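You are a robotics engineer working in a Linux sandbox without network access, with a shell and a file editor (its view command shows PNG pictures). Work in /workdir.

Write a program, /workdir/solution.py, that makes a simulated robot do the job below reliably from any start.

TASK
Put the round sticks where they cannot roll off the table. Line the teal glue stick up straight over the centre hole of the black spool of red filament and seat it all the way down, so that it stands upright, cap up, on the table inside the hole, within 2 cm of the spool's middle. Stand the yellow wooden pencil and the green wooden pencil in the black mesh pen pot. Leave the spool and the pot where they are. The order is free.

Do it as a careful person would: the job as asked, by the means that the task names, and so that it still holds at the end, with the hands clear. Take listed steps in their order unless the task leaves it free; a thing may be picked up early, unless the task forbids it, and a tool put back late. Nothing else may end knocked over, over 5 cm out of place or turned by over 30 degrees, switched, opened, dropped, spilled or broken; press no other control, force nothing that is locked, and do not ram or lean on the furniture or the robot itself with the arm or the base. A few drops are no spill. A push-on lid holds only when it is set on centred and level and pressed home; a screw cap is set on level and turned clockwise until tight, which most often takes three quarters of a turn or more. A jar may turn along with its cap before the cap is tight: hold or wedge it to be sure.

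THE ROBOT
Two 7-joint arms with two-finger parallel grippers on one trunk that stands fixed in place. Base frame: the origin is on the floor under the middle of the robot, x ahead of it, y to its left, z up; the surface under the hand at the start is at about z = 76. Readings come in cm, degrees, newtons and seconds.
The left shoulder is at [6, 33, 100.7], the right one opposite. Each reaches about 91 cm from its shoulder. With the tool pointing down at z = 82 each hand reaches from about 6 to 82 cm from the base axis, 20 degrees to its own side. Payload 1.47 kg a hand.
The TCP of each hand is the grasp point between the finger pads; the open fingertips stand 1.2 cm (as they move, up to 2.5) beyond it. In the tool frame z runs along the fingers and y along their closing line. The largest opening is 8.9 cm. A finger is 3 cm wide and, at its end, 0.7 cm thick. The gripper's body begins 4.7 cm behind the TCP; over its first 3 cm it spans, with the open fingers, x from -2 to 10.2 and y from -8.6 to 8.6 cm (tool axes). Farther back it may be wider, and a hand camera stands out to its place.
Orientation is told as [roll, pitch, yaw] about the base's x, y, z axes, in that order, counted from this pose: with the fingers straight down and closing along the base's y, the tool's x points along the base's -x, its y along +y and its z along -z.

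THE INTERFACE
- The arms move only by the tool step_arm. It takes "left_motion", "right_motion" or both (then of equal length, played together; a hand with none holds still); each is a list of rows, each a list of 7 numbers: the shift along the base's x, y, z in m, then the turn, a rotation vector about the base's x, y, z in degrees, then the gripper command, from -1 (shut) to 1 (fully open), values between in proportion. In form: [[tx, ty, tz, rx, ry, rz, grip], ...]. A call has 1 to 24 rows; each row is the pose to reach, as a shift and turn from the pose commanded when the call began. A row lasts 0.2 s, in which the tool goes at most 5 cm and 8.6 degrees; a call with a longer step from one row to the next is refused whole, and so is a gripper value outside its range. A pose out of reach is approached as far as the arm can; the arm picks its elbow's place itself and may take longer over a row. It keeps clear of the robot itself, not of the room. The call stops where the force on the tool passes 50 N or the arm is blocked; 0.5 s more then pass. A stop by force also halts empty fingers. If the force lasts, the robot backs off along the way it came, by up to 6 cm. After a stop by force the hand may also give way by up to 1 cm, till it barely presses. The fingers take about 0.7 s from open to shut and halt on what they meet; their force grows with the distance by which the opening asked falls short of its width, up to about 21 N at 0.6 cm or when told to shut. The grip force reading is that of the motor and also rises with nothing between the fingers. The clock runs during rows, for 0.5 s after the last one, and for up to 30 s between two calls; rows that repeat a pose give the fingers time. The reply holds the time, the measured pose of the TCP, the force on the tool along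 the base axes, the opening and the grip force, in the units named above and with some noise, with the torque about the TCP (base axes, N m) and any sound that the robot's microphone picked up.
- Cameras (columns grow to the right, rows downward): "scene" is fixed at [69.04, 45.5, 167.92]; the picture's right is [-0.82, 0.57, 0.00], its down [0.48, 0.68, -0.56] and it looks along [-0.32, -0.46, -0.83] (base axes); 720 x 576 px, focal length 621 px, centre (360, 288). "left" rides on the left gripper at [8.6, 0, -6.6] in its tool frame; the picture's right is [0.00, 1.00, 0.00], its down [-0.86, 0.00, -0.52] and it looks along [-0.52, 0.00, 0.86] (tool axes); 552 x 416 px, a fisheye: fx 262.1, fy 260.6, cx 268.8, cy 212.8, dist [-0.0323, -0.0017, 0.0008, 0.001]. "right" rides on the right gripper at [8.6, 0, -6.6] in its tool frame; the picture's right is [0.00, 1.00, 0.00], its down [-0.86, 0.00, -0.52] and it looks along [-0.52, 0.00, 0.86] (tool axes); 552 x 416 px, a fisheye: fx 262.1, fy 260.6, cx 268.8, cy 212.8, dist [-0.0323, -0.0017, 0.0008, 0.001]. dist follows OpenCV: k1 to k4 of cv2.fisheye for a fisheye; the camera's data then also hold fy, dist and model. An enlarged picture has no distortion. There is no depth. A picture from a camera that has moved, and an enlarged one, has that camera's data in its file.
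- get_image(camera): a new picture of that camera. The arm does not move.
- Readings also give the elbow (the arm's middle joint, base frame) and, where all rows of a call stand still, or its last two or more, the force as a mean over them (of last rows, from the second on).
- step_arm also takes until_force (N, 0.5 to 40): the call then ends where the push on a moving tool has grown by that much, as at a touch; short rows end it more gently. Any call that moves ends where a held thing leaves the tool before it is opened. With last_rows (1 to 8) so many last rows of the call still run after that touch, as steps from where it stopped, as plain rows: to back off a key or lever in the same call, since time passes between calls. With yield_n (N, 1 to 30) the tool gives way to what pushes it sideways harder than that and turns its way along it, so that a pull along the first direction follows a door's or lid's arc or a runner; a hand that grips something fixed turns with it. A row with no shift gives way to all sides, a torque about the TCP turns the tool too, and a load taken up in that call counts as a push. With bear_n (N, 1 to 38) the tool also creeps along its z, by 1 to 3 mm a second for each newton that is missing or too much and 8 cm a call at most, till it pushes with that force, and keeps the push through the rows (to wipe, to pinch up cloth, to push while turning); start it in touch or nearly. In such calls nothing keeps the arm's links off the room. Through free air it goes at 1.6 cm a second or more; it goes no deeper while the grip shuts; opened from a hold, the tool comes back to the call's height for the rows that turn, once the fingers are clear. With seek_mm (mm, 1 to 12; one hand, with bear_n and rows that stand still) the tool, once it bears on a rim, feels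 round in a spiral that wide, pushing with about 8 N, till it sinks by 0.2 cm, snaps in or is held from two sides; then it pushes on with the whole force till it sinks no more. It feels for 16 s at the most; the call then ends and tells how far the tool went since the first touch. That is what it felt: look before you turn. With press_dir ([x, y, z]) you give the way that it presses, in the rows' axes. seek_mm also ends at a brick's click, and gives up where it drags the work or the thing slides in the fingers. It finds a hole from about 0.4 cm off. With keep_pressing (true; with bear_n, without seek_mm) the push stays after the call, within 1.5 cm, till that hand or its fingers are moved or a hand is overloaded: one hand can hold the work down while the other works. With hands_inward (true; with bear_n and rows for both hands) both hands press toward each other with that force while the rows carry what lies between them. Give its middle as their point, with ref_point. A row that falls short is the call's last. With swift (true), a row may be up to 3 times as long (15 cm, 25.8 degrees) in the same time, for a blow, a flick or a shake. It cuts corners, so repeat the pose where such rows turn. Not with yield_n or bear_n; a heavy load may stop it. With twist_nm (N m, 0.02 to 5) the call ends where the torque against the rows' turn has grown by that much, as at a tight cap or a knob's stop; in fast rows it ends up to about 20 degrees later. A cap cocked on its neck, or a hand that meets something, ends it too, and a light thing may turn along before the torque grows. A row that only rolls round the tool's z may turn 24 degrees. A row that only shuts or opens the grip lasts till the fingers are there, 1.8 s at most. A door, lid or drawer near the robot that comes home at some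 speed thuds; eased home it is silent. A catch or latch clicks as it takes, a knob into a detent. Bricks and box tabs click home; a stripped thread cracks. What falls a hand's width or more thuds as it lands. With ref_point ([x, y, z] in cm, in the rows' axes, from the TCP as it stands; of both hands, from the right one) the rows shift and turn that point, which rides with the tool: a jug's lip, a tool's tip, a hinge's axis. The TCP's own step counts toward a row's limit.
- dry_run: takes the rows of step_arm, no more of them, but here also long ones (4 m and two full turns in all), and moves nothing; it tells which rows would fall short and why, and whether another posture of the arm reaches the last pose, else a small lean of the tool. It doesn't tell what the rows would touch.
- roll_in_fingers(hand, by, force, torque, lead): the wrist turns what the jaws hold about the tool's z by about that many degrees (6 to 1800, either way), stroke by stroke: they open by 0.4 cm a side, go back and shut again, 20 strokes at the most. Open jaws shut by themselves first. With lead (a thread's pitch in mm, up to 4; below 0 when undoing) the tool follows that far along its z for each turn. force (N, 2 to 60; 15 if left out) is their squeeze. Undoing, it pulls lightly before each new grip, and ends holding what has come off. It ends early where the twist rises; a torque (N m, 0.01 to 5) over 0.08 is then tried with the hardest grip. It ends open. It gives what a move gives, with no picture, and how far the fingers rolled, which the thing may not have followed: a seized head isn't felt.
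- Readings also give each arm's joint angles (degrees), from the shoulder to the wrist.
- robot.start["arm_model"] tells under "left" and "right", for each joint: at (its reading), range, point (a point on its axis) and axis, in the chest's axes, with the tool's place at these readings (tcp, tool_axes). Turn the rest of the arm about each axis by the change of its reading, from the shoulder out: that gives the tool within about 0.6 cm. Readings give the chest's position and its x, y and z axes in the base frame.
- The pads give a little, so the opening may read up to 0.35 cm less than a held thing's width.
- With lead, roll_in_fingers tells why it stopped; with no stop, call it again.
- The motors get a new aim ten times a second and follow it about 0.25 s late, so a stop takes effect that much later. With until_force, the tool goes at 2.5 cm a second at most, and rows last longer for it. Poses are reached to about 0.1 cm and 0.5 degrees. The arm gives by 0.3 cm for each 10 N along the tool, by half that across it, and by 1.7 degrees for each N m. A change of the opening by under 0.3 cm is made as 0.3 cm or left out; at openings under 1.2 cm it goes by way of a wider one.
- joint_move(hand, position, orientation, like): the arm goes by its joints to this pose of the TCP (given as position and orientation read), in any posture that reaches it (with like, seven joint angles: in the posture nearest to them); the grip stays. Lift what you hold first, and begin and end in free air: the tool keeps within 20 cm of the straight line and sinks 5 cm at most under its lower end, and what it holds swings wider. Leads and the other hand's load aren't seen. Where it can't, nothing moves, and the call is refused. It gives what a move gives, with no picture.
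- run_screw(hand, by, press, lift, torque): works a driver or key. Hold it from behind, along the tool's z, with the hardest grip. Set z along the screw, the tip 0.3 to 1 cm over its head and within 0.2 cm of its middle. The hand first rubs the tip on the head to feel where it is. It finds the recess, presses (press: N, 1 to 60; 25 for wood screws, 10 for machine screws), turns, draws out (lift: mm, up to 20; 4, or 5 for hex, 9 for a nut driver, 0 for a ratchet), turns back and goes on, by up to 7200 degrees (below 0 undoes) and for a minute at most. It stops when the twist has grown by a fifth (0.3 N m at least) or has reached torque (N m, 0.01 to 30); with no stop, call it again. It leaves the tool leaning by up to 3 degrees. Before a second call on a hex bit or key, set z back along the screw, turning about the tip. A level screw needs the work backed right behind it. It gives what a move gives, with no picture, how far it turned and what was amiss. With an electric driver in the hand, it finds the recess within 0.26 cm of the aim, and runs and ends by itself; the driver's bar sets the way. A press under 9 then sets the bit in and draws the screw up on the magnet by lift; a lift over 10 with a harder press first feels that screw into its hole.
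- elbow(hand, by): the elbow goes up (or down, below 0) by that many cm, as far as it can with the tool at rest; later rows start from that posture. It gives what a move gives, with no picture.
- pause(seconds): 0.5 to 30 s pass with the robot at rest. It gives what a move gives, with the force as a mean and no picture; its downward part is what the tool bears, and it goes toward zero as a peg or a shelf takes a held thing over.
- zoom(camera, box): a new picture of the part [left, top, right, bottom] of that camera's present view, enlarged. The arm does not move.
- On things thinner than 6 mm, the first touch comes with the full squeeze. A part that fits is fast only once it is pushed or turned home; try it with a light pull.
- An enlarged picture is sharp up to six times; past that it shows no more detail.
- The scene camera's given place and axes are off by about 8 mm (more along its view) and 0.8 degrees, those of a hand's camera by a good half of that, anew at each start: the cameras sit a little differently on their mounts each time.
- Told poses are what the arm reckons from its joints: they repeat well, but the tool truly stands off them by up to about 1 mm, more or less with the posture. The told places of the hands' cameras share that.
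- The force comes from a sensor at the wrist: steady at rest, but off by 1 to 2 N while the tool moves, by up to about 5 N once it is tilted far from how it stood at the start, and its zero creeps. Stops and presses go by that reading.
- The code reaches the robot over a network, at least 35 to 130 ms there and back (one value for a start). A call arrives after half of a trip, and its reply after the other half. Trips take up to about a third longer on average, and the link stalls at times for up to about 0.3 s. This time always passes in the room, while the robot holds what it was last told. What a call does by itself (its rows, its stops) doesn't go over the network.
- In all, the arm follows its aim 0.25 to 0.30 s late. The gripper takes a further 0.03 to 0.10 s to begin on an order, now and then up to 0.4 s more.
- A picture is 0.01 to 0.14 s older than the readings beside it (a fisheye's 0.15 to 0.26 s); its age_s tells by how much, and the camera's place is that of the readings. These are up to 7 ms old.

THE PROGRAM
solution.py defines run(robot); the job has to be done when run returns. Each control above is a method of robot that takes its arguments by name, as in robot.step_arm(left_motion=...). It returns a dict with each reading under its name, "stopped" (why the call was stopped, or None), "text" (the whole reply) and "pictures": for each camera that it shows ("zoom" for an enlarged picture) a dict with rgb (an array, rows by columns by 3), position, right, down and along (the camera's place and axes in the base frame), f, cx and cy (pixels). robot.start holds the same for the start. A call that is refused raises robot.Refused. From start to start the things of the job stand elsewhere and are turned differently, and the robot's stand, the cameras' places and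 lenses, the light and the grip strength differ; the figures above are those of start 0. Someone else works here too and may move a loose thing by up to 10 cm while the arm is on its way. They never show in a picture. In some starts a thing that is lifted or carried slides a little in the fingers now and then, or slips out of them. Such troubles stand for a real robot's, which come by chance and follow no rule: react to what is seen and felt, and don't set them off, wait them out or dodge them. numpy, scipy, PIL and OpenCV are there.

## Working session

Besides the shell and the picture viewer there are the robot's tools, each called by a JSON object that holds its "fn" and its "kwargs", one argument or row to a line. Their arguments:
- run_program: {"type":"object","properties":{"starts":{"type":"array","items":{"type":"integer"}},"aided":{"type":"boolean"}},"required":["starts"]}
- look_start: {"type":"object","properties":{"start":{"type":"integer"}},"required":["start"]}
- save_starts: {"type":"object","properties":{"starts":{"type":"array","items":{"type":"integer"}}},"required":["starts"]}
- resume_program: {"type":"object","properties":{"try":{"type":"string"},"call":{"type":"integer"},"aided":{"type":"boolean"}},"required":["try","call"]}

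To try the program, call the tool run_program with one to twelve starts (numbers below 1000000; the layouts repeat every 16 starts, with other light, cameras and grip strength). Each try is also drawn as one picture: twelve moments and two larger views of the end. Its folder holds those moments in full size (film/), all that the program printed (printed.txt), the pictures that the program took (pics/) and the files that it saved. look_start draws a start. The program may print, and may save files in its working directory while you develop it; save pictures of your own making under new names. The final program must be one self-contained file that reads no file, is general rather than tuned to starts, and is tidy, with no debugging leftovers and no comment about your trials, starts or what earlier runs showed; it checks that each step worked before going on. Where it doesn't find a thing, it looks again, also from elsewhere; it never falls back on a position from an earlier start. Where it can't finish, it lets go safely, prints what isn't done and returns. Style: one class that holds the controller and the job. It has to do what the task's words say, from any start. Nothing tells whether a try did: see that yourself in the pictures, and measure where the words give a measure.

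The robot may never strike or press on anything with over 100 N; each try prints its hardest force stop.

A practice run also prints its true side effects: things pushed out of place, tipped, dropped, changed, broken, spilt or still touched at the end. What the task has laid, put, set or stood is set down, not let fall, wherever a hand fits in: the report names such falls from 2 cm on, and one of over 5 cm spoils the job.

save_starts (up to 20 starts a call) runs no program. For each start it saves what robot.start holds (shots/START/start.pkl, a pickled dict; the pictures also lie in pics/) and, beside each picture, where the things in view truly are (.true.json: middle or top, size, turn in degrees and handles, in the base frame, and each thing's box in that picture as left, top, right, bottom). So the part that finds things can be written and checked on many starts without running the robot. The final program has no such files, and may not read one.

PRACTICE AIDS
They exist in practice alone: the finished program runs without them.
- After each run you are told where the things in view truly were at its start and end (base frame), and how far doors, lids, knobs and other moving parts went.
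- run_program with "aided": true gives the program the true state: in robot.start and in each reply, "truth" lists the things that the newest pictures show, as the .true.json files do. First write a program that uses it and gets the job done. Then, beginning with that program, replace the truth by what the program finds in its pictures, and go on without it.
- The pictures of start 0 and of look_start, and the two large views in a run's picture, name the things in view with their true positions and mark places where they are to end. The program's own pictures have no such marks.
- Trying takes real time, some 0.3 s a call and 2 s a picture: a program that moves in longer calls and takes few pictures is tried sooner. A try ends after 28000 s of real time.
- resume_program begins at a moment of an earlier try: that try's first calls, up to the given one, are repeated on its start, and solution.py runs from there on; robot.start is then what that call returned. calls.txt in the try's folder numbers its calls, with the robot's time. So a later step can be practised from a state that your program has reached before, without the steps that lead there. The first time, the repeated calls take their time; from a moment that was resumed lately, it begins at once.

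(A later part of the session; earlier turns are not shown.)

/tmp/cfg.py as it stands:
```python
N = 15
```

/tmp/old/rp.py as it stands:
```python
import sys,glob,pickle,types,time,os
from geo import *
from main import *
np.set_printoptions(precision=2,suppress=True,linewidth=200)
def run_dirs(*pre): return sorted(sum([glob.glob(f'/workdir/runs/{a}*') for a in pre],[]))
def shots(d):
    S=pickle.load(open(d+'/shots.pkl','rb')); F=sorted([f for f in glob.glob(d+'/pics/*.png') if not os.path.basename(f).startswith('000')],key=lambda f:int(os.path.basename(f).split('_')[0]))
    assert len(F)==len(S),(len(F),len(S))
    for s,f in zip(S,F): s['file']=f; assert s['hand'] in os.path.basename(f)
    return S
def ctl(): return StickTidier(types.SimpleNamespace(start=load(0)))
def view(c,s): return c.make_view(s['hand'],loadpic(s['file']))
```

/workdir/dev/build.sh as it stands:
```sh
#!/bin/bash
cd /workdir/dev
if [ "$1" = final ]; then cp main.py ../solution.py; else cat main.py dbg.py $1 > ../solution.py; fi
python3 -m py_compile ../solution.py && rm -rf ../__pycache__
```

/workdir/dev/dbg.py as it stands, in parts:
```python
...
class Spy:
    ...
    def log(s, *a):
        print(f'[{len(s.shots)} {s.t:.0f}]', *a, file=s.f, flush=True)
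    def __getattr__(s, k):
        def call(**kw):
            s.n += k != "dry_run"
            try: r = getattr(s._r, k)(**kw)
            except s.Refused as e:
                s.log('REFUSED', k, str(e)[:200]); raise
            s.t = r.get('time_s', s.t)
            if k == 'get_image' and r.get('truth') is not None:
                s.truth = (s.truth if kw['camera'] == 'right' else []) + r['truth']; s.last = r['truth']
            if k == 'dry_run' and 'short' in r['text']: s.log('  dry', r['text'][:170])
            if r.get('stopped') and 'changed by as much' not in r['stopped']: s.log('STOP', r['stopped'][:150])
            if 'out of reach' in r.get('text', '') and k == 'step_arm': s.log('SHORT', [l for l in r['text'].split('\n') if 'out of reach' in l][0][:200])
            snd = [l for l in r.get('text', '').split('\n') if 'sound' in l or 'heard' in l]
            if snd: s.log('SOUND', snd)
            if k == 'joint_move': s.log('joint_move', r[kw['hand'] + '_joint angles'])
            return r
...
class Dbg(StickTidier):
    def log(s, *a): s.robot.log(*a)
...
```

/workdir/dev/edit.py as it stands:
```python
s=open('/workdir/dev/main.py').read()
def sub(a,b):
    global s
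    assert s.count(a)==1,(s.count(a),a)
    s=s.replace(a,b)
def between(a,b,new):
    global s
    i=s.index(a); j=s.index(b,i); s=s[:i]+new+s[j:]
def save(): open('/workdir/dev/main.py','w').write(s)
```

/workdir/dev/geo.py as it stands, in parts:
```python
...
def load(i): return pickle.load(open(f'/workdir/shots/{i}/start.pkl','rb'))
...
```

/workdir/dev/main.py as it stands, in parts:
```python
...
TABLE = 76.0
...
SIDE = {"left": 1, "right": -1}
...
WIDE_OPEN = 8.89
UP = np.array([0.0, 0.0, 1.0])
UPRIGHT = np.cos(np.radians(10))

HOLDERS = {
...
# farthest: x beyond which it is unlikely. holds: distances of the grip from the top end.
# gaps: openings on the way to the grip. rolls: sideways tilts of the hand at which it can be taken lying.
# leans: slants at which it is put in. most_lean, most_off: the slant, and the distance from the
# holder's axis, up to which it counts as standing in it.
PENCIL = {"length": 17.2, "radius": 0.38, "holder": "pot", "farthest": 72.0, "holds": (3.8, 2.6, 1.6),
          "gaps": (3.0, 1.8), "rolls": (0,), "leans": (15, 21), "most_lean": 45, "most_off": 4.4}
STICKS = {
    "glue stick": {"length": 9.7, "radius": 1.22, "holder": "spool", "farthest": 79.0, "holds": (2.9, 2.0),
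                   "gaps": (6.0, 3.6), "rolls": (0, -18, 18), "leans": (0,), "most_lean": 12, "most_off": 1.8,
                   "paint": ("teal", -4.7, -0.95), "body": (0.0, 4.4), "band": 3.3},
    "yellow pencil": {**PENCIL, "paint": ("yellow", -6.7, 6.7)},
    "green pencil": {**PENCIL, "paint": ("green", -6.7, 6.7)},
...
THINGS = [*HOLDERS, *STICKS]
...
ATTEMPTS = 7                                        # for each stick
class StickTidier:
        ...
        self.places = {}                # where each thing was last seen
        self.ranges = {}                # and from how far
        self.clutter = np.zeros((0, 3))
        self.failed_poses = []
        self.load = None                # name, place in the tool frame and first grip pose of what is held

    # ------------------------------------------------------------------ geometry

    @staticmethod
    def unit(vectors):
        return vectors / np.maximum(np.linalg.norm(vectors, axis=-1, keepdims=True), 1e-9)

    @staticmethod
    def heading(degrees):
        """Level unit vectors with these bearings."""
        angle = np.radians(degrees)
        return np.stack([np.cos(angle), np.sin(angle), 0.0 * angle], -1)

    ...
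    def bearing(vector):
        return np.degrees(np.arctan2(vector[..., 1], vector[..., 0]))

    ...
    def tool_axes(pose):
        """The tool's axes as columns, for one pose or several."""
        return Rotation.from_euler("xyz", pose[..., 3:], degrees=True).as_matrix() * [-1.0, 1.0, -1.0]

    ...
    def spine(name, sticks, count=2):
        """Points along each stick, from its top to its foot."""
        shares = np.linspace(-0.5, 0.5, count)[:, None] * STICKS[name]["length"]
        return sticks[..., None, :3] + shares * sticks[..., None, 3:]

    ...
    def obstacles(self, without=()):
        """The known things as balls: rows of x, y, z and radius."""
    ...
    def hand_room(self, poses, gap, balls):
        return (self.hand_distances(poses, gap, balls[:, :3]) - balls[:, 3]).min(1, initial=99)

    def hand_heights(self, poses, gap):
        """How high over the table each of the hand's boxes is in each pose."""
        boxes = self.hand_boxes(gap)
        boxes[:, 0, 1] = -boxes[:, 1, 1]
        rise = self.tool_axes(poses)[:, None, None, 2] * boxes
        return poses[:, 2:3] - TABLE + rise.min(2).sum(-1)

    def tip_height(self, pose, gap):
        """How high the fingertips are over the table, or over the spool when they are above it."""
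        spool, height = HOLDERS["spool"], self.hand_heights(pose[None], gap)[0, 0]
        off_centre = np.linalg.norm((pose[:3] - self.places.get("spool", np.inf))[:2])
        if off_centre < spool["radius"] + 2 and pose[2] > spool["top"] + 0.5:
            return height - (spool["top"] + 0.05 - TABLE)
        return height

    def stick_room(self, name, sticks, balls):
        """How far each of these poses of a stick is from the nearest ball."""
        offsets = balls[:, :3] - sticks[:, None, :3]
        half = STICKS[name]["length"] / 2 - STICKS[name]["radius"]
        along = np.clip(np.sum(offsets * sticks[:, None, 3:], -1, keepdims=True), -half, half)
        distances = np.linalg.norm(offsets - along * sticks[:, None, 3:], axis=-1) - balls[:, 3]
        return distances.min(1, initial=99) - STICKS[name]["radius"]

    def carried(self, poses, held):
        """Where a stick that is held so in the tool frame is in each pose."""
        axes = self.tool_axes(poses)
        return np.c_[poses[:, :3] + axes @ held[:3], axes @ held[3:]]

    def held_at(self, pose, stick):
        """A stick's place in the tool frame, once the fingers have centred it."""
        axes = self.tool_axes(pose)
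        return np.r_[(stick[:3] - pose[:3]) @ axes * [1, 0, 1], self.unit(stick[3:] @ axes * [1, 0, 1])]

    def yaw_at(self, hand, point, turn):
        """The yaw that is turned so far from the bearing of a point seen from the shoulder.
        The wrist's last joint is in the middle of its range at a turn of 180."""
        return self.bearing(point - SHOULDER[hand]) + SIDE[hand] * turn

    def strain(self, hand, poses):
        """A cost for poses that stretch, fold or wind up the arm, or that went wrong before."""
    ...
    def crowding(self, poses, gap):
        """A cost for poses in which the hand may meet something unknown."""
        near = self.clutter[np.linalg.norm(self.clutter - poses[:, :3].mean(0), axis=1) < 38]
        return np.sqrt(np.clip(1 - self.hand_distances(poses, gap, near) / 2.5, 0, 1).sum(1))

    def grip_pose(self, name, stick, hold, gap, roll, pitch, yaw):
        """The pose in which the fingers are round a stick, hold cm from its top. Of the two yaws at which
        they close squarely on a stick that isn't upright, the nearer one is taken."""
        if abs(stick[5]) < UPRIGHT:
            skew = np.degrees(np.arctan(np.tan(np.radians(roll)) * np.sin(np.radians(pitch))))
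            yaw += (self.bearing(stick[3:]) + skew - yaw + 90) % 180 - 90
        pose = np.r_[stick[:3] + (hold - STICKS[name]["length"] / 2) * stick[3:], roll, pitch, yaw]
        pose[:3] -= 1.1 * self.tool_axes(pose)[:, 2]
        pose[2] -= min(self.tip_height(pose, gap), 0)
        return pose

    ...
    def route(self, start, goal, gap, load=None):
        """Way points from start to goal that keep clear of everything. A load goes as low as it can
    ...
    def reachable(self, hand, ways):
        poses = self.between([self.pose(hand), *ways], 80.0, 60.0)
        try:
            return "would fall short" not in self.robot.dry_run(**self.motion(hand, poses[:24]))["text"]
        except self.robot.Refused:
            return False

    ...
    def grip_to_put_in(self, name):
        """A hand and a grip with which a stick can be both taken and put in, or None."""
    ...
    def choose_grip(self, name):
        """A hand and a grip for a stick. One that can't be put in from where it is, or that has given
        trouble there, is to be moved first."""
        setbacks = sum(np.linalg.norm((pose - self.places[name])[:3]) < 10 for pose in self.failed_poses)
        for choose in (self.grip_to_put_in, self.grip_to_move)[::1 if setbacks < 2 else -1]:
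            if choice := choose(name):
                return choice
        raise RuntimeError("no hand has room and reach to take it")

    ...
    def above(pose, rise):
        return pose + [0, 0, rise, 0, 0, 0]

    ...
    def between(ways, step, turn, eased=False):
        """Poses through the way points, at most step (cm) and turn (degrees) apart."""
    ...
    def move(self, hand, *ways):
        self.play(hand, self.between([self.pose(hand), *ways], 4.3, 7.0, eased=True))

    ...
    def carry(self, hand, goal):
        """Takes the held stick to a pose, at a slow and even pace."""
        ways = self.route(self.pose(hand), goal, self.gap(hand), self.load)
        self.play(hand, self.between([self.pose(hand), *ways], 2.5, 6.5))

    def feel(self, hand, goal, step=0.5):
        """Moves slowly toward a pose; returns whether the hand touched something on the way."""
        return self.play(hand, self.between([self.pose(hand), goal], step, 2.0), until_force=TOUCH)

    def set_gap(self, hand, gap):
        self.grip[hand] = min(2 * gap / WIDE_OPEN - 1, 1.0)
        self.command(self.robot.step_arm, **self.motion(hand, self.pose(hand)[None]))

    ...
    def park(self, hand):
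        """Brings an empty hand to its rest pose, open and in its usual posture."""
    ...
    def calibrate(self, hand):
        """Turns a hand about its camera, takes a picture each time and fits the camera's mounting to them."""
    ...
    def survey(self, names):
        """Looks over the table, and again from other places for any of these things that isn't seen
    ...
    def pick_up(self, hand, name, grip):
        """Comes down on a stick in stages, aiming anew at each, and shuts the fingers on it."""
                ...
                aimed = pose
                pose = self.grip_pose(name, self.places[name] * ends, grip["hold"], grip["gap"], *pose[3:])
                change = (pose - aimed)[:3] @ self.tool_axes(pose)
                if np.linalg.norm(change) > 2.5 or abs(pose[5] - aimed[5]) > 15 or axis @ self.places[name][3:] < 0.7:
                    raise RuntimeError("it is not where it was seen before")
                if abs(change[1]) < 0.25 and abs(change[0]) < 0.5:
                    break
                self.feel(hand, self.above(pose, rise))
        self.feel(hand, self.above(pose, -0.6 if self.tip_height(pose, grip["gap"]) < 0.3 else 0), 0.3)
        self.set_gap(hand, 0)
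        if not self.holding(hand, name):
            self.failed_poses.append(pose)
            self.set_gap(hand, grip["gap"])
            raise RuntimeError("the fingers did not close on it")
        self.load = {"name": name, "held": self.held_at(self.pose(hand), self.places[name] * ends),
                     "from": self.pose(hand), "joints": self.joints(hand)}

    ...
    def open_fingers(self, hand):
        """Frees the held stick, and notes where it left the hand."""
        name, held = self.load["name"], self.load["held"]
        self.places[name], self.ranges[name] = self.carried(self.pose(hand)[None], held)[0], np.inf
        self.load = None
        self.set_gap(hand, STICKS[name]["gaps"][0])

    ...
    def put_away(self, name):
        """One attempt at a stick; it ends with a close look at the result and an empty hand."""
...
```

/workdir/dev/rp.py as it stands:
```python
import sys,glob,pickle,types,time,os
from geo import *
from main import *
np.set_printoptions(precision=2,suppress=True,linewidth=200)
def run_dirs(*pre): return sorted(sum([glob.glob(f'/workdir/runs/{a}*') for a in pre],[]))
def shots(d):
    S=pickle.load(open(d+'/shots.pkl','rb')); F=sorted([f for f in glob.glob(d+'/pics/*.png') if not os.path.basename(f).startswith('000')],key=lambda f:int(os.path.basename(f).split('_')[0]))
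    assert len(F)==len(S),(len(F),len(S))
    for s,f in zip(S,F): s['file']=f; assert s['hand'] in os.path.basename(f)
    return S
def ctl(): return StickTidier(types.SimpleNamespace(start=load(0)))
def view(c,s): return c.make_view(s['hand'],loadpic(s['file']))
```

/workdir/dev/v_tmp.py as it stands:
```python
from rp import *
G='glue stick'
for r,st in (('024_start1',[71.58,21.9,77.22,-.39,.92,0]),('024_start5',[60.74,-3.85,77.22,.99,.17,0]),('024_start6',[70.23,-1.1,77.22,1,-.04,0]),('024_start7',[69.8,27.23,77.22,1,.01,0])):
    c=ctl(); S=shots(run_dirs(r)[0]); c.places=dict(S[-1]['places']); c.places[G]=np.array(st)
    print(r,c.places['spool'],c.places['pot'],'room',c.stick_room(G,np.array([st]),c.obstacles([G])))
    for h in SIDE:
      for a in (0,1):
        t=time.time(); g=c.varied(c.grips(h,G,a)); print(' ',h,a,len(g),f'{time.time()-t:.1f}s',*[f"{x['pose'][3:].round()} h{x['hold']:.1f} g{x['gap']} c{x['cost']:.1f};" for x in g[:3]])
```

```bash
cd /workdir/dev; grep -h -B1 "shut" ../runs/02[0-3]*/log.txt | grep touch | awk '{z=substr($4,2); print z-$6-0.6}' | sort -n | awk '{a[NR]=$1} END{print NR, a[1],a[2],a[3],a[int(NR/2)],a[NR-3],a[NR-2],a[NR-1],a[NR]}'
cat > e_tmp.py <<'E'
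from edit import *
sub('''"gaps": (6.0, 3.6), "rolls": (0, -18, 18), "leans": (0,), "most_lean": 12, "most_off": 1.8,''','''"gaps": (6.0, 4.6, 3.5), "leans": (0,), "most_lean": 12, "most_off": 1.8,''')
sub('''"gaps": (3.0, 1.8), "rolls": (0,), "leans"''','''"gaps": (3.0, 1.8), "leans"''')
sub('''# gaps: openings on the way to the grip. rolls: sideways tilts of the hand at which it can be taken lying.
# leans: slants at which it is put in. most_lean, most_off: the slant, and the distance from the
# holder's axis, up to which it counts as standing in it.
''','''# gaps: openings on the way to the grip. leans: slants at which it is put in. most_lean, most_off: the slant,
# and the distance from the holder's axis, up to which it counts as standing in it.
''')
sub('''UPRIGHT = np.cos(np.radians(10))
''','')
between('''    def grip_pose(self''','''    @staticmethod
    def slant(''','''    def setbacks(self, name):
        """How many poses went wrong near a stick."""
        return sum(np.linalg.norm((pose - self.places[name])[:3]) < 10 for pose in self.failed_poses)

    def grip_pose(self, name, stick, hold, gap, roll, pitch, yaw):
        """The pose in which the fingers are round a stick, hold cm from its top. Of the two yaws
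        in line with a stick that isn't upright, the nearer one is taken."""
        if abs(stick[5]) < 0.985:
            yaw += (self.bearing(stick[3:]) - yaw + 90) % 180 - 90
        pose = np.r_[stick[:3] + (hold - STICKS[name]["length"] / 2) * stick[3:], roll, pitch, yaw]
        pose[:3] -= 1.1 * self.tool_axes(pose)[:, 2]
        pose[2] -= min(self.tip_height(pose, gap), 0)
        return pose

    def grips(self, hand, name, anywhere=False):
        """The ways in which a hand may take a stick, the best first: near its top and so that it can be
        stood up, or else anywhere along it. The fingers open less round one that lies or gave trouble."""
        spec, stick = STICKS[name], self.places[name]
        ends = (1, -1) if "pencil" in name and not anywhere else (1,)
        holds = spec["length"] * np.array([0.5, 0.3, 0.7, 0.1, 0.9]) if anywhere else spec["holds"]
        turns = range(30, 331, 30) if abs(stick[5]) >= 0.985 else (60, 180, 300)
        gaps = spec["gaps"][-1:] if self.setbacks(name) else spec["gaps"][-2 if abs(stick[5]) < 0.2 else 0:]
        balls, found = self.obstacles(without=[name]), []
        for gap in gaps:
            tilts, options = [(0, 0), (0, -20), (0, 20), (0, 45)], []
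            if anywhere and "pencil" not in name and gap == gaps[-1]:
                tilts += [(-16, 0), (16, 0)]
            for end, hold, tilt, turn in itertools.product(ends, holds, tilts, turns):
                turned = stick * [1, 1, 1, end, end, end]
                pose = self.grip_pose(name, turned, hold, gap, *tilt, self.yaw_at(hand, stick[:3], turn))
                held = self.held_at(pose, turned)
                clears_palm = self.spine(name, held)[:, 2].min() > -4.2
                if clears_palm and (anywhere or -50 < self.slant(held) - spec["leans"][0] < 79):
                    options.append({"end": end, "hold": hold, "gap": gap, "pose": pose, "held": held})
            if not options:
                continue
            poses = np.array([option["pose"] for option in options])
            room = np.min([self.hand_room(poses + np.r_[rise * UP, 0, 0, 0], gap, balls) for rise in (0, 3, 7)], 0)
            room = np.minimum(room, self.hand_heights(poses, gap)[:, 2:].min(1))
            costs = (self.strain(hand, poses) + self.crowding(poses, gap) + 1.5 * np.maximum(2.5 - room, 0)
                     + np.abs(poses[:, 3:]) @ [1 / 6, 1 / 8, 1 / 600] - SIDE[hand] * stick[1] / 40)
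            for option, cost, clear in zip(options, costs, room > 0.0):
                if clear:
                    cost += 0.9 * abs(holds[0] - option["hold"]) + 0.6 * (gaps[0] - gap)
                    found.append({**option, "cost": cost})
        return sorted(found, key=lambda option: option["cost"])

''')
sub('''        setbacks = sum(np.linalg.norm((pose - self.places[name])[:3]) < 10 for pose in self.failed_poses)
        for choose in (self.grip_to_put_in, self.grip_to_move)[::1 if setbacks < 2 else -1]:
''','''        for choose in (self.grip_to_put_in, self.grip_to_move)[::1 if self.setbacks(name) < 2 else -1]:
''')
sub('''        self.feel(hand, self.above(pose, -0.6 if self.tip_height(pose, grip["gap"]) < 0.3 else 0), 0.3)
        self.set_gap(hand, 0)
''','''        tips_down = self.tip_height(pose, grip["gap"]) < 0.3
        self.feel(hand, self.above(pose, -0.6 if tips_down else 0), 0.3)
        if tips_down and 0.35 < self.pose(hand)[2] - pose[2] < STICKS[name]["radius"] + 0.5:
            self.failed_poses.append(pose)
            raise RuntimeError("the fingers cannot get far enough round it")
        self.set_gap(hand, 0)
''')
save()
E
python3 e_tmp.py; awk 'length>120' main.py; python3 v_tmp.py | cut -c1-150
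```

```text
63 -5.66214e-15 -5.66214e-15 -5.66214e-15 0.02 0.1 0.11 0.11 0.15
024_start1 [62.08 15.12 76.  ] [36.52 -6.55 76.  ] room [3.23]
  left 0 2 0.0s [  0. -20. 113.] h2.9 g3.5 c10.8; [  0.  45. 293.] h2.9 g4.6 c18.0;
  left 1 12 0.1s [  0.   0. 113.] h4.8 g3.5 c4.8; [  0.   0. 293.] h4.8 g3.5 c5.1; [  0.  20. 113.] h4.8 g3.5 c6.2;
  right 0 2 0.0s [   0.  -20. -247.] h2.9 g3.5 c17.8; [  0.  45. -67.] h2.9 g4.6 c20.3;
  right 1 12 0.1s [ 16.   0. -67.] h4.8 g3.5 c16.3; [  0.   0. -67.] h4.8 g3.5 c16.4; [ -16.    0. -247.] h4.8 g3.5 c16.6;
024_start5 [54.23  5.37 76.  ] [ 51.78 -27.54  76.  ] room [2.11]
  left 0 0 0.0s
  left 1 11 0.1s [ 0.  0. 10.] h4.8 g3.5 c5.8; [  0.   0. 190.] h4.8 g3.5 c6.1; [  0. -20.  10.] h6.8 g4.6 c8.3;
  right 0 0 0.0s
  right 1 17 0.1s [   0.    0. -170.] h4.8 g3.5 c5.2; [ 0.  0. 10.] h4.8 g3.5 c5.4; [ -16.    0. -170.] h4.8 g3.5 c6.9;
024_start6 [64.38  8.39 76.  ] [ 60.81 -20.43  76.  ] room [1.54]
  left 0 0 0.0s
  left 1 17 0.1s [  0.  20. 178.] h6.8 g4.6 c9.3; [  0.   0. 178.] h4.8 g3.5 c9.6; [ 0.  0. -2.] h4.8 g3.5 c9.6;
  right 0 0 0.0s
  right 1 17 0.1s [ 0.  0. -2.] h4.8 g3.5 c8.9; [   0.    0. -182.] h4.8 g3.5 c8.9; [   0.   20. -182.] h6.8 g4.6 c9.1;
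024_start7 [64.05 18.81 76.  ] [44.37  0.08 76.  ] room [0.62]
  left 0 0 0.0s
  left 1 15 0.1s [  0.   0. 181.] h8.7 g4.6 c6.2; [0. 0. 1.] h8.7 g4.6 c6.9; [  0.   0. 361.] h8.7 g4.6 c7.8;
  right 0 0 0.0s
  right 1 10 0.1s [0. 0. 1.] h8.7 g4.6 c19.7; [   0.    0. -179.] h8.7 g4.6 c20.0; [   0.   20. -179.] h6.8 g3.5 c20.5;
```

```bash
cd /workdir/dev; python3 - <<'E'
import glob,re
for f in sorted(glob.glob('/workdir/runs/0*/log.txt')):
    L=open(f).read().split('\n')
    for i,l in enumerate(L):
        if 'TROUBLE' in l and ('left the tool' in l or 'slipped' in l) and 'glue' in l:
            g=[x for x in L[:i] if 'GRIP' in x][-1]; seat=[x for x in L[:i] if ' seat' in x][-1]; st=[x for x in L[:i] if 'STOP' in x][-1:]
            nxt=[m.group(0) for x in L[i:i+6] for m in re.finditer(r'glu\[[^\]]*\]',x)][:1]
            print(f.split('/')[3],g[:70],'|',seat[:60],'|',st[0][:40] if st else '',nxt)
E
python3 - <<'E'
s=open('/workdir/dev/dbg.py').read()
s=s.replace("""s.log('STOP', r['stopped'][:150])""","""s.log('STOP', r['stopped'][:70], [r.get(h + x) for h in SIDE if h + '_motion' in kw for x in ('_position', '_orientation', '_finger_gap')])""")
open('/workdir/dev/dbg.py','w').write(s)
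E
```

```text
006_start1 [69 87] GRIP glue stick left [ 47.5  16.9  78.8   0.  -20.   88.1] hol | [56 66]  seat (array([ 61.9,  15.8,  84.2,   0. ,   8.7, 162 | [86 114] STOP stopped in row 3 (left han ['glu[47.9 20.1 77.2 0. ]']
018_start1 [8 32] GRIP glue stick left [36.  42.4 83.9  0.   0.  77.4] hold 2.9 g | [16 54]  seat (array([62. , 15.2, 85. ,  0. , -0. , 82.4]),  | [16 57] STOP stopped in row 8 (left hand ['glu[42.2 35.6 80.9 -1. ]']Traceback (most recent call last):
  File "<stdin>", line 6, in <module>
IndexError: list index out of range
```

```bash
cd /workdir/dev; python3 - <<'E'
import glob,re
for f in sorted(glob.glob('/workdir/runs/0*/log.txt')):
    L=open(f).read().split('\n')
    for i,l in enumerate(L):
        if 'TROUBLE' in l and ('left the tool' in l or 'slipped' in l) and 'glue' in l:
            g=[x for x in L[:i] if 'GRIP' in x][-1]; seat=([x for x in L[:i] if ' seat' in x] or [''])[-1]; st=[x for x in L[:i] if 'STOP' in x][-1:]
            nxt=[m.group(0) for x in L[i:i+6] for m in re.finditer(r'glu\[[^\]]*\]',x)][:1]
            print(f.split('/')[3],g[:66],'|',seat[:44],'|',st[0][:32] if st else '',nxt)
E
grep -c "left the tool" ../runs/0*/log.txt | grep -v ":0" | wc -l; ls ../runs/0*/log.txt | wc -l; cd ../runs/025_start108; sed -n 38,47p calls.txt | tr '\n' ';'; ls film
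```

```text
006_start1 [69 87] GRIP glue stick left [ 47.5  16.9  78.8   0.  -20.   88.1] | [56 66]  seat (array([ 61.9,  15.8,  84.2,   | [86 114] STOP stopped in row 3 ( ['glu[47.9 20.1 77.2 0. ]']
018_start1 [8 32] GRIP glue stick left [36.  42.4 83.9  0.   0.  77.4] hold 2 | [16 54]  seat (array([62. , 15.2, 85. ,  0.  | [16 57] STOP stopped in row 8 (l ['glu[42.2 35.6 80.9 -1. ]']
019_start10 [8 34] GRIP glue stick left [49.1 35.3 83.9  0.   0.  63.1] hold 2 |  | [14 66] STOP stopped in row 10 ( ['glu[48.6 26.3 77.2 0. ]']
021_start38 [8 33] GRIP glue stick left [46.3 20.1 83.9  0.   0.  42.2] hold 2 | [16 62]  seat (array([64.5,  8.5, 84. ,  0.  | [16 65] STOP stopped in row 4 (l []
11
60
38 63.3 s step_arm;39 64.1 s step_arm;40 64.1 s get_image;41 64.2 s get_image;42 65.9 s dry_run;43 69.5 s step_arm;44 70.7 s step_arm;45 72.0 s step_arm;46 73.2 s step_arm;47 77.2 s step_arm;00_0s.png
01_18s.png
02_41s.png
03_62s.png
04_84s.png
05_103s.png
06_122s.png
07_149s.png
08_177s.png
09_214s.png
10_253s.png
11_292s.png
```

```bash
cd /workdir/dev; cat > force3.py <<'E'


# ---------------- stress test: topple the glue stick at random places, then recover it
G = 'glue stick'
class Forced(Dbg):
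    taking = False
    def in_place(s, name): return not s.taking and super().in_place(name)
    def topple(s, home):
        s.taking = True; s.failed_poses = []
        try:
            hand, grip = s.grip_to_put_in(G); s.pick_up(hand, G, grip)
        finally: s.taking = False
        s.move(hand, s.above(s.pose(hand), 7)); p = s.pose(hand)
        for _ in range(300):
            anchor = home if s.rng.random() < .35 else s.places['spool']
            g = p.copy(); g[3:5] = s.heading(s.rng.uniform(0, 360))[:2] * s.rng.uniform(17, 25); g[5] += s.rng.uniform(-40, 40)
            foot = anchor[:3] + s.heading(s.rng.uniform(0, 360)) * 19 * np.sqrt(s.rng.random()); foot[2] = TABLE + 1.2
            g[:3] += foot - s.spine(G, s.carried(g[None], s.load['held']))[0, 1]
            st = s.carried(g[None], s.load['held'])
            if not 42 < foot[0] < 68 or s.stick_room(G, st, s.obstacles([G]))[0] < 1 or s.hand_room(g[None], 8, s.obstacles([G]))[0] < 1: continue
            if s.stick_room(G, st, np.c_[s.clutter, 0 * s.clutter[:, 0]])[0] < 2 or (foot[0] > s.scale[0] - 5 and foot[1] > s.scale[1] - 6): continue
            if s.reachable(hand, s.route(p, g, 2.4, s.load)): break
        s.carry(hand, g); s.log('TEST drop', np.round(g, 1))
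        s.open_fingers(hand); s.set_gap(hand, WIDE_OPEN); s.move(hand, s.above(s.pose(hand), 6)); s.park(hand)
    def do_job(s):
        s.rng = np.random.default_rng(); s.scale = (59.4, 28.5)
        for hand in SIDE: s.park(hand)
        for hand in SIDE: s.calibrate(hand)
        s.survey(THINGS); home = s.places[G]
        for cycle in range(N):
            try: s.topple(home)
            except RuntimeError as e:
                s.log('RESULT harness trouble', e); s.load = None; s.park('left')
            s.survey(['spool', G]); first = s.places.get(G); notes = []
            while G in s.places and not s.in_place(G) and len(notes) < ATTEMPTS:
                try: s.put_away(G); notes.append('ok')
                except RuntimeError as e: notes.append(str(e)[-40:])
                s.survey(['spool', G])
            s.log('RESULT', s.in_place(G), None if first is None else np.round(first, 1), notes)
            if not s.in_place(G): break
Dbg = Forced
E
echo "N = 4" > /tmp/cfg.py; ./build.sh "force3.py /tmp/cfg.py"
```

```text
(no output)
```

{"fn": "run_program", "kwargs": {
  "starts": [0,1,3,4,5,6,7,8,10,11],
  "aided": true
}}

```text
start 0: the program ran to its end; ended at 237 s after 154 calls; force stops 0; side effects: glue stick tipped; picture: runs/027_start0/film.png
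truly, at the start (base frame, cm): glue stick middle [39.6, 13.2, 80.8], turned 163.0 degrees; table near end top [55.0, -2.0, 76.0], turned -90.0 degrees; pencil middle [48.1, 29.0, 76.4], turned -6.0 degrees; pen pot middle [57.3, -23.2, 80.9], turned -143.0 degrees; pencil middle [54.5, -40.1, 76.4], turned -42.0 degrees; filament spool middle [56.5, 7.6, 78.2], turned -90.0 degrees
truly, at the end (base frame, cm): glue stick middle [45.0, -9.0, 77.2], turned 146.0 degrees; table near end top [55.0, -2.0, 76.0], turned -90.0 degrees; pencil middle [48.1, 29.0, 76.4], turned -6.0 degrees; pen pot middle [57.3, -23.2, 80.9], turned -143.0 degrees; pencil middle [54.5, -40.1, 76.4], turned -42.0 degrees
truly, parts that move: parts scale tare button slides from 0 (shut) to 2 (open) mm: -0 at the start, -0 to -0 on the way, -0 at the end; printer switch turns from -12 (shut) to 12 (open) degrees: -12 at the start, -12 to -12 on the way, -12 at the end; print key slides from 0 (shut) to 2 (open) mm: -0 at the start, -0 to -0 on the way, -0 at the end; bed carriage slides from 0 (shut) to 130 (open) mm: 0 at the start, 0 to 0 on the way, 0 at the end; printer stop key slides from 0 (shut) to 2 (open) mm: -0 at the start, -0 to -0 on the way, -0 at the end; print head slides from -60 (shut) to 60 (open) mm: 0 at the start, 0 to 0 on the way, 0 at the end; printer gantry slides from 0 (shut) to 135 (open) mm: 0 at the start, 0 to 0 on the way, 0 at the end; filament dryer switch turns from -12 (shut) to 12 (open) degrees: -12 at the start, -12 to -12 on the way, -12 at the end

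start 1: the program ran to its end; ended at 730 s after 468 calls; force stops 0; side effects: none; picture: runs/027_start1/film.png
truly, at the start (base frame, cm): glue stick middle [36.0, 42.4, 80.8], turned -55.0 degrees; table near end top [50.0, 3.0, 76.0], turned -90.0 degrees; pencil middle [38.6, 16.1, 76.4], turned 20.0 degrees; pen pot middle [36.7, -6.4, 80.9], turned 36.0 degrees; pencil middle [44.3, -46.4, 76.4], turned -18.0 degrees; parts scale tare button middle [59.4, 33.5, 77.9], slid to -0.0 (shut 0.0, open 0.2); filament spool middle [62.1, 15.3, 78.2], turned -90.0 degrees; parts scale middle [68.0, 39.0, 76.9], turned -90.0 degrees
truly, at the end (base frame, cm): glue stick middle [62.0, 15.2, 80.8], turned 19.0 degrees; table near end top [50.0, 3.0, 76.0], turned -90.0 degrees; pencil middle [38.6, 16.1, 76.4], turned 20.0 degrees; pen pot middle [36.7, -6.4, 80.9], turned 36.0 degrees; pencil middle [44.3, -46.4, 76.4], turned -18.0 degrees; parts scale tare button middle [59.4, 33.5, 77.9], slid to -0.0 (shut 0.0, open 0.2)
truly, parts that move: parts scale tare button slides from 0 (shut) to 2 (open) mm: -0 at the start, -0 to -0 on the way, -0 at the end; servo tester switch turns from -12 (shut) to 12 (open) degrees: -12 at the start, -12 to -12 on the way, -12 at the end; servo horn turns from -88 (shut) to 88 (open) degrees: -0 at the start, -0 to -0 on the way, -0 at the end; servo tester knob turns from -80 (shut) to 80 (open) degrees: -0 at the start, -0 to -0 on the way, -0 at the end; front left charger contact slides from 0 (shut) to 3 (open) mm: -0 at the start, -0 to -0 on the way, -0 at the end; front right charger contact slides from 0 (shut) to 3 (open) mm: -0 at the start, -0 to -0 on the way, -0 at the end; rear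 left charger contact slides from 0 (shut) to 3 (open) mm: -0 at the start, -0 to -0 on the way, -0 at the end; rear right charger contact slides from 0 (shut) to 3 (open) mm: -0 at the start, -0 to -0 on the way, -0 at the end
Setting the glue stick down: stopped in row 11 (left hand): the held thing left the tool; the commanded pose is now the measured one

start 3: the program ran to its end; ended at 433 s after 291 calls; force stops 0; side effects: none; picture: runs/027_start3/film.png
truly, at the start (base frame, cm): glue stick middle [47.7, 34.9, 80.8], turned -105.0 degrees; table near end top [50.0, 8.0, 76.0], turned -90.0 degrees; pencil middle [42.3, 17.4, 76.4], turned -164.0 degrees; pen pot middle [47.5, -21.0, 80.9], turned 6.0 degrees; pencil middle [37.2, -0.9, 76.4], turned 32.0 degrees; parts scale tare button middle [59.4, 38.5, 77.9], slid to -0.0 (shut 0.0, open 0.2); filament spool middle [58.9, 12.4, 78.2], turned -90.0 degrees; sanding block middle [64.0, -17.0, 77.5], turned -90.0 degrees; printed bearing block middle [65.0, -1.0, 77.1], turned -90.0 degrees
truly, at the end (base frame, cm): glue stick middle [58.9, 12.4, 80.8], turned 119.0 degrees; table near end top [50.0, 8.0, 76.0], turned -90.0 degrees; pencil middle [42.3, 17.4, 76.4], turned -164.0 degrees; pen pot middle [47.5, -21.0, 80.9], turned 6.0 degrees; pencil middle [37.2, -0.9, 76.4], turned 32.0 degrees; parts scale tare button middle [59.4, 38.5, 77.9], slid to -0.0 (shut 0.0, open 0.2); filament spool middle [58.9, 12.4, 78.2], turned -90.0 degrees
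truly, parts that move: parts scale tare button slides from 0 (shut) to 2 (open) mm: -0 at the start, -0 to -0 on the way, -0 at the end; printer switch turns from -12 (shut) to 12 (open) degrees: -12 at the start, -12 to -12 on the way, -12 at the end; front left charger contact slides from 0 (shut) to 3 (open) mm: -0 at the start, -0 to -0 on the way, -0 at the end; rear left charger contact slides from 0 (shut) to 3 (open) mm: -0 at the start, -0 to -0 on the way, -0 at the end; bed carriage slides from 0 (shut) to 130 (open) mm: 0 at the start, 0 to 0 on the way, 0 at the end; printer stop key slides from 0 (shut) to 2 (open) mm: -0 at the start, -0 to -0 on the way, -0 at the end; print head slides from -60 (shut) to 60 (open) mm: 0 at the start, 0 to 0 on the way, 0 at the end; printer gantry slides from 0 (shut) to 135 (open) mm: 0 at the start, 0 to 0 on the way, 0 at the end

start 4: the program ran to its end; ended at 160 s after 93 calls; force stops 0; side effects: glue stick tipped; glue stick on the floor; glue stick was dropped, not set down; glue stick was let fall 79 cm into its place; picture: runs/027_start4/film.png
truly, at the start (base frame, cm): glue stick middle [55.5, 36.6, 80.8], turned -62.0 degrees; table near end top [60.0, -2.0, 76.0], turned -90.0 degrees; pencil middle [49.8, -2.5, 76.4], turned 97.0 degrees; pen pot middle [61.3, 9.1, 80.9], turned -111.0 degrees; pencil middle [61.0, -47.4, 76.4], turned 28.0 degrees; filament spool middle [57.0, 25.4, 78.2], turned -90.0 degrees
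truly, at the end (base frame, cm): glue stick middle [15.7, 28.9, 1.3], turned 100.0 degrees; table near end top [60.0, -2.0, 76.0], turned -90.0 degrees; pencil middle [49.8, -2.5, 76.4], turned 97.0 degrees; pen pot middle [61.3, 9.1, 80.9], turned -111.0 degrees; pencil middle [61.0, -47.4, 76.4], turned 28.0 degrees; filament spool middle [57.0, 25.4, 78.2], turned -90.0 degrees; sponge middle [76.0, 57.0, 77.6]; parts scale tare button middle [69.4, 28.5, 77.9], slid to -0.0 (shut 0.0, open 0.2); parts scale middle [78.0, 34.0, 76.9], turned -90.0 degrees
truly, parts that move: parts scale tare button slides from 0 (shut) to 2 (open) mm: -0 at the start, -0 to -0 on the way, -0 at the end; printer switch turns from -12 (shut) to 12 (open) degrees: -12 at the start, -12 to -12 on the way, -12 at the end; front left charger contact slides from 0 (shut) to 3 (open) mm: -0 at the start, -0 to -0 on the way, -0 at the end; servo tester switch turns from -12 (shut) to 12 (open) degrees: -12 at the start, -12 to -12 on the way, -12 at the end; servo horn turns from -88 (shut) to 88 (open) degrees: -0 at the start, -0 to -0 on the way, -0 at the end; print key slides from 0 (shut) to 2 (open) mm: -0 at the start, -0 to -0 on the way, -0 at the end; bed carriage slides from 0 (shut) to 130 (open) mm: 0 at the start, 0 to 0 on the way, 0 at the end; filament dryer switch turns from -12 (shut) to 12 (open) degrees: -12 at the start, -12 to -12 on the way, -12 at the end

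start 5: the program ran to its end; ended at 486 s after 313 calls; force stops 0; side effects: none; picture: runs/027_start5/film.png
truly, at the start (base frame, cm): glue stick middle [44.7, 2.2, 80.8], turned -171.0 degrees; table near end top [50.0, -2.0, 76.0], turned -90.0 degrees; pencil middle [36.8, 7.7, 76.4], turned -93.0 degrees; pen pot middle [52.0, -27.9, 80.9], turned 101.0 degrees; pencil middle [41.4, -35.3, 76.4], turned 60.0 degrees
truly, at the end (base frame, cm): glue stick middle [54.6, 5.4, 80.8], turned 159.0 degrees; table near end top [50.0, -2.0, 76.0], turned -90.0 degrees; pencil middle [36.8, 7.7, 76.4], turned -93.0 degrees; pen pot middle [52.0, -27.9, 80.9], turned 101.0 degrees; pencil middle [41.4, -35.3, 76.4], turned 60.0 degrees; parts scale tare button middle [59.4, 28.5, 77.9], slid to -0.0 (shut 0.0, open 0.2)
truly, parts that move: parts scale tare button slides from 0 (shut) to 2 (open) mm: -0 at the start, -0 to -0 on the way, -0 at the end; printer switch turns from -12 (shut) to 12 (open) degrees: -12 at the start, -12 to -12 on the way, -12 at the end; print key slides from 0 (shut) to 2 (open) mm: -0 at the start, -0 to -0 on the way, -0 at the end; printer stop key slides from 0 (shut) to 2 (open) mm: -0 at the start, -0 to -0 on the way, -0 at the end; bed carriage slides from 0 (shut) to 130 (open) mm: 0 at the start, 0 to 0 on the way, 0 at the end; front left charger contact slides from 0 (shut) to 3 (open) mm: -0 at the start, -0 to -0 on the way, -0 at the end; rear left charger contact slides from 0 (shut) to 3 (open) mm: -0 at the start, -0 to -0 on the way, -0 at the end; print head slides from -60 (shut) to 60 (open) mm: 0 at the start, 0 to 0 on the way, 0 at the end

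start 6: the program ran to its end; ended at 525 s after 344 calls; force stops 0; side effects: none; picture: runs/027_start6/film.png
truly, at the start (base frame, cm): glue stick middle [46.4, 20.3, 80.8], turned -149.0 degrees; table near end top [60.0, -2.0, 76.0], turned -90.0 degrees; pencil middle [46.7, -7.4, 76.4], turned -76.0 degrees; pen pot middle [60.9, -20.4, 80.9], turned -46.0 degrees; pencil middle [70.1, -39.9, 76.4], turned 143.0 degrees; filament spool middle [64.6, 8.6, 78.2], turned -90.0 degrees
truly, at the end (base frame, cm): glue stick middle [64.8, 8.6, 80.8], turned -88.0 degrees; table near end top [60.0, -2.0, 76.0], turned -90.0 degrees; pencil middle [46.7, -7.4, 76.4], turned -76.0 degrees; pen pot middle [60.9, -20.4, 80.9], turned -46.0 degrees; pencil middle [70.1, -39.9, 76.4], turned 143.0 degrees
truly, parts that move: parts scale tare button slides from 0 (shut) to 2 (open) mm: -0 at the start, -0 to -0 on the way, -0 at the end; printer switch turns from -12 (shut) to 12 (open) degrees: -12 at the start, -12 to -12 on the way, -12 at the end; bed carriage slides from 0 (shut) to 130 (open) mm: 0 at the start, 0 to 0 on the way, 0 at the end; print key slides from 0 (shut) to 2 (open) mm: -0 at the start, -0 to -0 on the way, -0 at the end; printer stop key slides from 0 (shut) to 2 (open) mm: -0 at the start, -0 to -0 on the way, -0 at the end; print head slides from -60 (shut) to 60 (open) mm: 0 at the start, 0 to 0 on the way, 0 at the end; front left charger contact slides from 0 (shut) to 3 (open) mm: -0 at the start, -0 to -0 on the way, -0 at the end; front right charger contact slides from 0 (shut) to 3 (open) mm: -0 at the start, -0 to -0 on the way, -0 at the end

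start 7: the program ran to its end; ended at 506 s after 317 calls; force stops 0; side effects: none; picture: runs/027_start7/film.png
truly, at the start (base frame, cm): glue stick middle [52.7, 36.1, 80.8], turned 100.0 degrees; table near end top [55.0, 8.0, 76.0], turned -90.0 degrees; pencil middle [60.7, 29.2, 76.4], turned 9.0 degrees; pen pot middle [44.6, 0.2, 80.9], turned 131.0 degrees; pencil middle [55.6, -35.6, 76.4], turned -156.0 degrees
truly, at the end (base frame, cm): glue stick middle [64.4, 19.2, 80.8], turned 115.0 degrees; table near end top [55.0, 8.0, 76.0], turned -90.0 degrees; pencil middle [60.7, 29.2, 76.4], turned 9.0 degrees; pen pot middle [44.6, 0.2, 80.9], turned 131.0 degrees; pencil middle [55.6, -35.6, 76.4], turned -156.0 degrees
truly, parts that move: parts scale tare button slides from 0 (shut) to 2 (open) mm: -0 at the start, -0 to -0 on the way, -0 at the end; printer switch turns from -12 (shut) to 12 (open) degrees: -12 at the start, -12 to -12 on the way, -12 at the end; front left charger contact slides from 0 (shut) to 3 (open) mm: -0 at the start, -0 to -0 on the way, -0 at the end; rear left charger contact slides from 0 (shut) to 3 (open) mm: -0 at the start, -0 to -0 on the way, -0 at the end; bed carriage slides from 0 (shut) to 130 (open) mm: 0 at the start, 0 to 0 on the way, 0 at the end; print head slides from -60 (shut) to 60 (open) mm: 0 at the start, 0 to 0 on the way, 0 at the end; print key slides from 0 (shut) to 2 (open) mm: -0 at the start, -0 to -0 on the way, -0 at the end; printer stop key slides from 0 (shut) to 2 (open) mm: -0 at the start, -0 to -0 on the way, -0 at the end

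start 8: the program ran to its end; ended at 503 s after 310 calls; force stops 0; side effects: glue stick tipped; glue stick on the floor; picture: runs/027_start8/film.png
truly, at the start (base frame, cm): glue stick middle [45.5, 34.7, 80.8], turned -138.0 degrees; table near end top [55.0, 3.0, 76.0], turned -90.0 degrees; pencil middle [45.8, 6.8, 76.4], turned -163.0 degrees; pen pot middle [52.9, -6.4, 80.9], turned 40.0 degrees; pencil middle [55.4, -18.6, 76.4], turned -151.0 degrees
truly, at the end (base frame, cm): glue stick middle [41.8, 19.7, 1.3], turned -77.0 degrees; table near end top [55.0, 3.0, 76.0], turned -90.0 degrees; pencil middle [45.5, 6.8, 76.4], turned -161.0 degrees; pen pot middle [52.9, -6.4, 80.9], turned 40.0 degrees; pencil middle [55.4, -18.6, 76.4], turned -151.0 degrees; parts scale tare button middle [64.4, 33.5, 77.9], slid to -0.0 (shut 0.0, open 0.2); sponge middle [71.0, 62.0, 77.6]; parts scale middle [73.0, 39.0, 76.9], turned -90.0 degrees; filament spool middle [61.5, 21.5, 78.2], turned -90.0 degrees
truly, parts that move: parts scale tare button slides from 0 (shut) to 2 (open) mm: -0 at the start, -0 to -0 on the way, -0 at the end; front left charger contact slides from 0 (shut) to 3 (open) mm: -0 at the start, -0 to -0 on the way, -0 at the end; front right charger contact slides from 0 (shut) to 3 (open) mm: -0 at the start, -0 to -0 on the way, -0 at the end; printer switch turns from -12 (shut) to 12 (open) degrees: -12 at the start, -12 to -12 on the way, -12 at the end; bed carriage slides from 0 (shut) to 130 (open) mm: 0 at the start, 0 to 0 on the way, 0 at the end; print key slides from 0 (shut) to 2 (open) mm: -0 at the start, -0 to -0 on the way, -0 at the end; printer stop key slides from 0 (shut)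 to 2 (open) mm: -0 at the start, -0 to -0 on the way, -0 at the end; filament dryer switch turns from -12 (shut) to 12 (open) degrees: -12 at the start, -12 to -12 on the way, -12 at the end

start 10: the program ran to its end; ended at 500 s after 310 calls; force stops 0; side effects: glue stick tipped; glue stick on the floor; glue stick was dropped, not set down; glue stick was let fall 74 cm into its place; picture: runs/027_start10/film.png
truly, at the start (base frame, cm): glue stick middle [49.1, 35.4, 80.8], turned -47.0 degrees; table near end top [55.0, -2.0, 76.0], turned -90.0 degrees; pencil middle [42.3, 8.3, 76.4], turned 71.0 degrees; pen pot middle [68.3, 1.8, 80.9], turned 43.0 degrees; pencil middle [55.0, -36.9, 76.4], turned -132.0 degrees; filament spool middle [54.2, 12.5, 78.2], turned -90.0 degrees; parts scale tare button middle [64.4, 28.5, 77.9], slid to -0.0 (shut 0.0, open 0.2)
truly, at the end (base frame, cm): glue stick middle [23.9, 19.6, 1.3], turned 82.0 degrees; table near end top [55.0, -2.0, 76.0], turned -90.0 degrees; pencil middle [42.3, 8.3, 76.4], turned 71.0 degrees; pen pot middle [68.3, 1.8, 80.9], turned 43.0 degrees; pencil middle [55.0, -36.9, 76.4], turned -132.0 degrees; sponge middle [71.0, 57.0, 77.6]; parts scale tare button middle [64.4, 28.5, 77.9], slid to -0.0 (shut 0.0, open 0.2); parts scale middle [73.0, 34.0, 76.9], turned -90.0 degrees; filament spool middle [54.2, 12.5, 78.2], turned -90.0 degrees
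truly, parts that move: parts scale tare button slides from 0 (shut) to 2 (open) mm: -0 at the start, -0 to -0 on the way, -0 at the end; front right charger contact slides from 0 (shut) to 3 (open) mm: -0 at the start, -0 to -0 on the way, -0 at the end; front left charger contact slides from 0 (shut) to 3 (open) mm: -0 at the start, -0 to -0 on the way, -0 at the end; servo tester knob turns from -80 (shut) to 80 (open) degrees: -0 at the start, -0 to -0 on the way, -0 at the end; printer switch turns from -12 (shut) to 12 (open) degrees: -12 at the start, -12 to -12 on the way, -12 at the end; bed carriage slides from 0 (shut) to 130 (open) mm: 0 at the start, 0 to 0 on the way, 0 at the end; printer stop key slides from 0 (shut) to 2 (open) mm: -0 at the start, -0 to -0 on the way, -0 at the end; print key slides from 0 (shut) to 2 (open) mm: -0 at the start, -0 to -0 on the way, -0 at the end
Setting the glue stick down: stopped in row 3 (left hand): the held thing left the tool; the commanded pose is now the measured one

start 11: the program ran to its end; ended at 483 s after 321 calls; force stops 0; side effects: none; picture: runs/027_start11/film.png
truly, at the start (base frame, cm): glue stick middle [58.1, 28.5, 80.8], turned 149.0 degrees; table near end top [55.0, 3.0, 76.0], turned -90.0 degrees; pencil middle [49.9, 4.2, 76.4], turned 163.0 degrees; pen pot middle [58.3, -20.5, 80.9], turned -157.0 degrees; pencil middle [41.8, -33.4, 76.4], turned 99.0 degrees; filament spool middle [60.3, 16.9, 78.2], turned -90.0 degrees
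truly, at the end (base frame, cm): glue stick middle [60.2, 17.0, 80.8], turned 15.0 degrees; table near end top [55.0, 3.0, 76.0], turned -90.0 degrees; pencil middle [49.9, 4.2, 76.4], turned 163.0 degrees; pen pot middle [58.3, -20.5, 80.9], turned -157.0 degrees; pencil middle [41.8, -33.4, 76.4], turned 99.0 degrees; filament spool middle [60.3, 16.9, 78.2], turned -90.0 degrees
truly, parts that move: parts scale tare button slides from 0 (shut) to 2 (open) mm: -0 at the start, -0 to -0 on the way, -0 at the end; printer switch turns from -12 (shut) to 12 (open) degrees: -12 at the start, -12 to -12 on the way, -12 at the end; front left charger contact slides from 0 (shut) to 3 (open) mm: -0 at the start, -0 to -0 on the way, -0 at the end; rear left charger contact slides from 0 (shut) to 3 (open) mm: -0 at the start, -0 to -0 on the way, -0 at the end; print key slides from 0 (shut) to 2 (open) mm: -0 at the start, -0 to -0 on the way, -0 at the end; printer stop key slides from 0 (shut) to 2 (open) mm: -0 at the start, -0 to -0 on the way, -0 at the end; bed carriage slides from 0 (shut) to 130 (open) mm: 0 at the start, 0 to 0 on the way, 0 at the end; print head slides from -60 (shut) to 60 (open) mm: 0 at the start, 0 to 0 on the way, 0 at the end
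```

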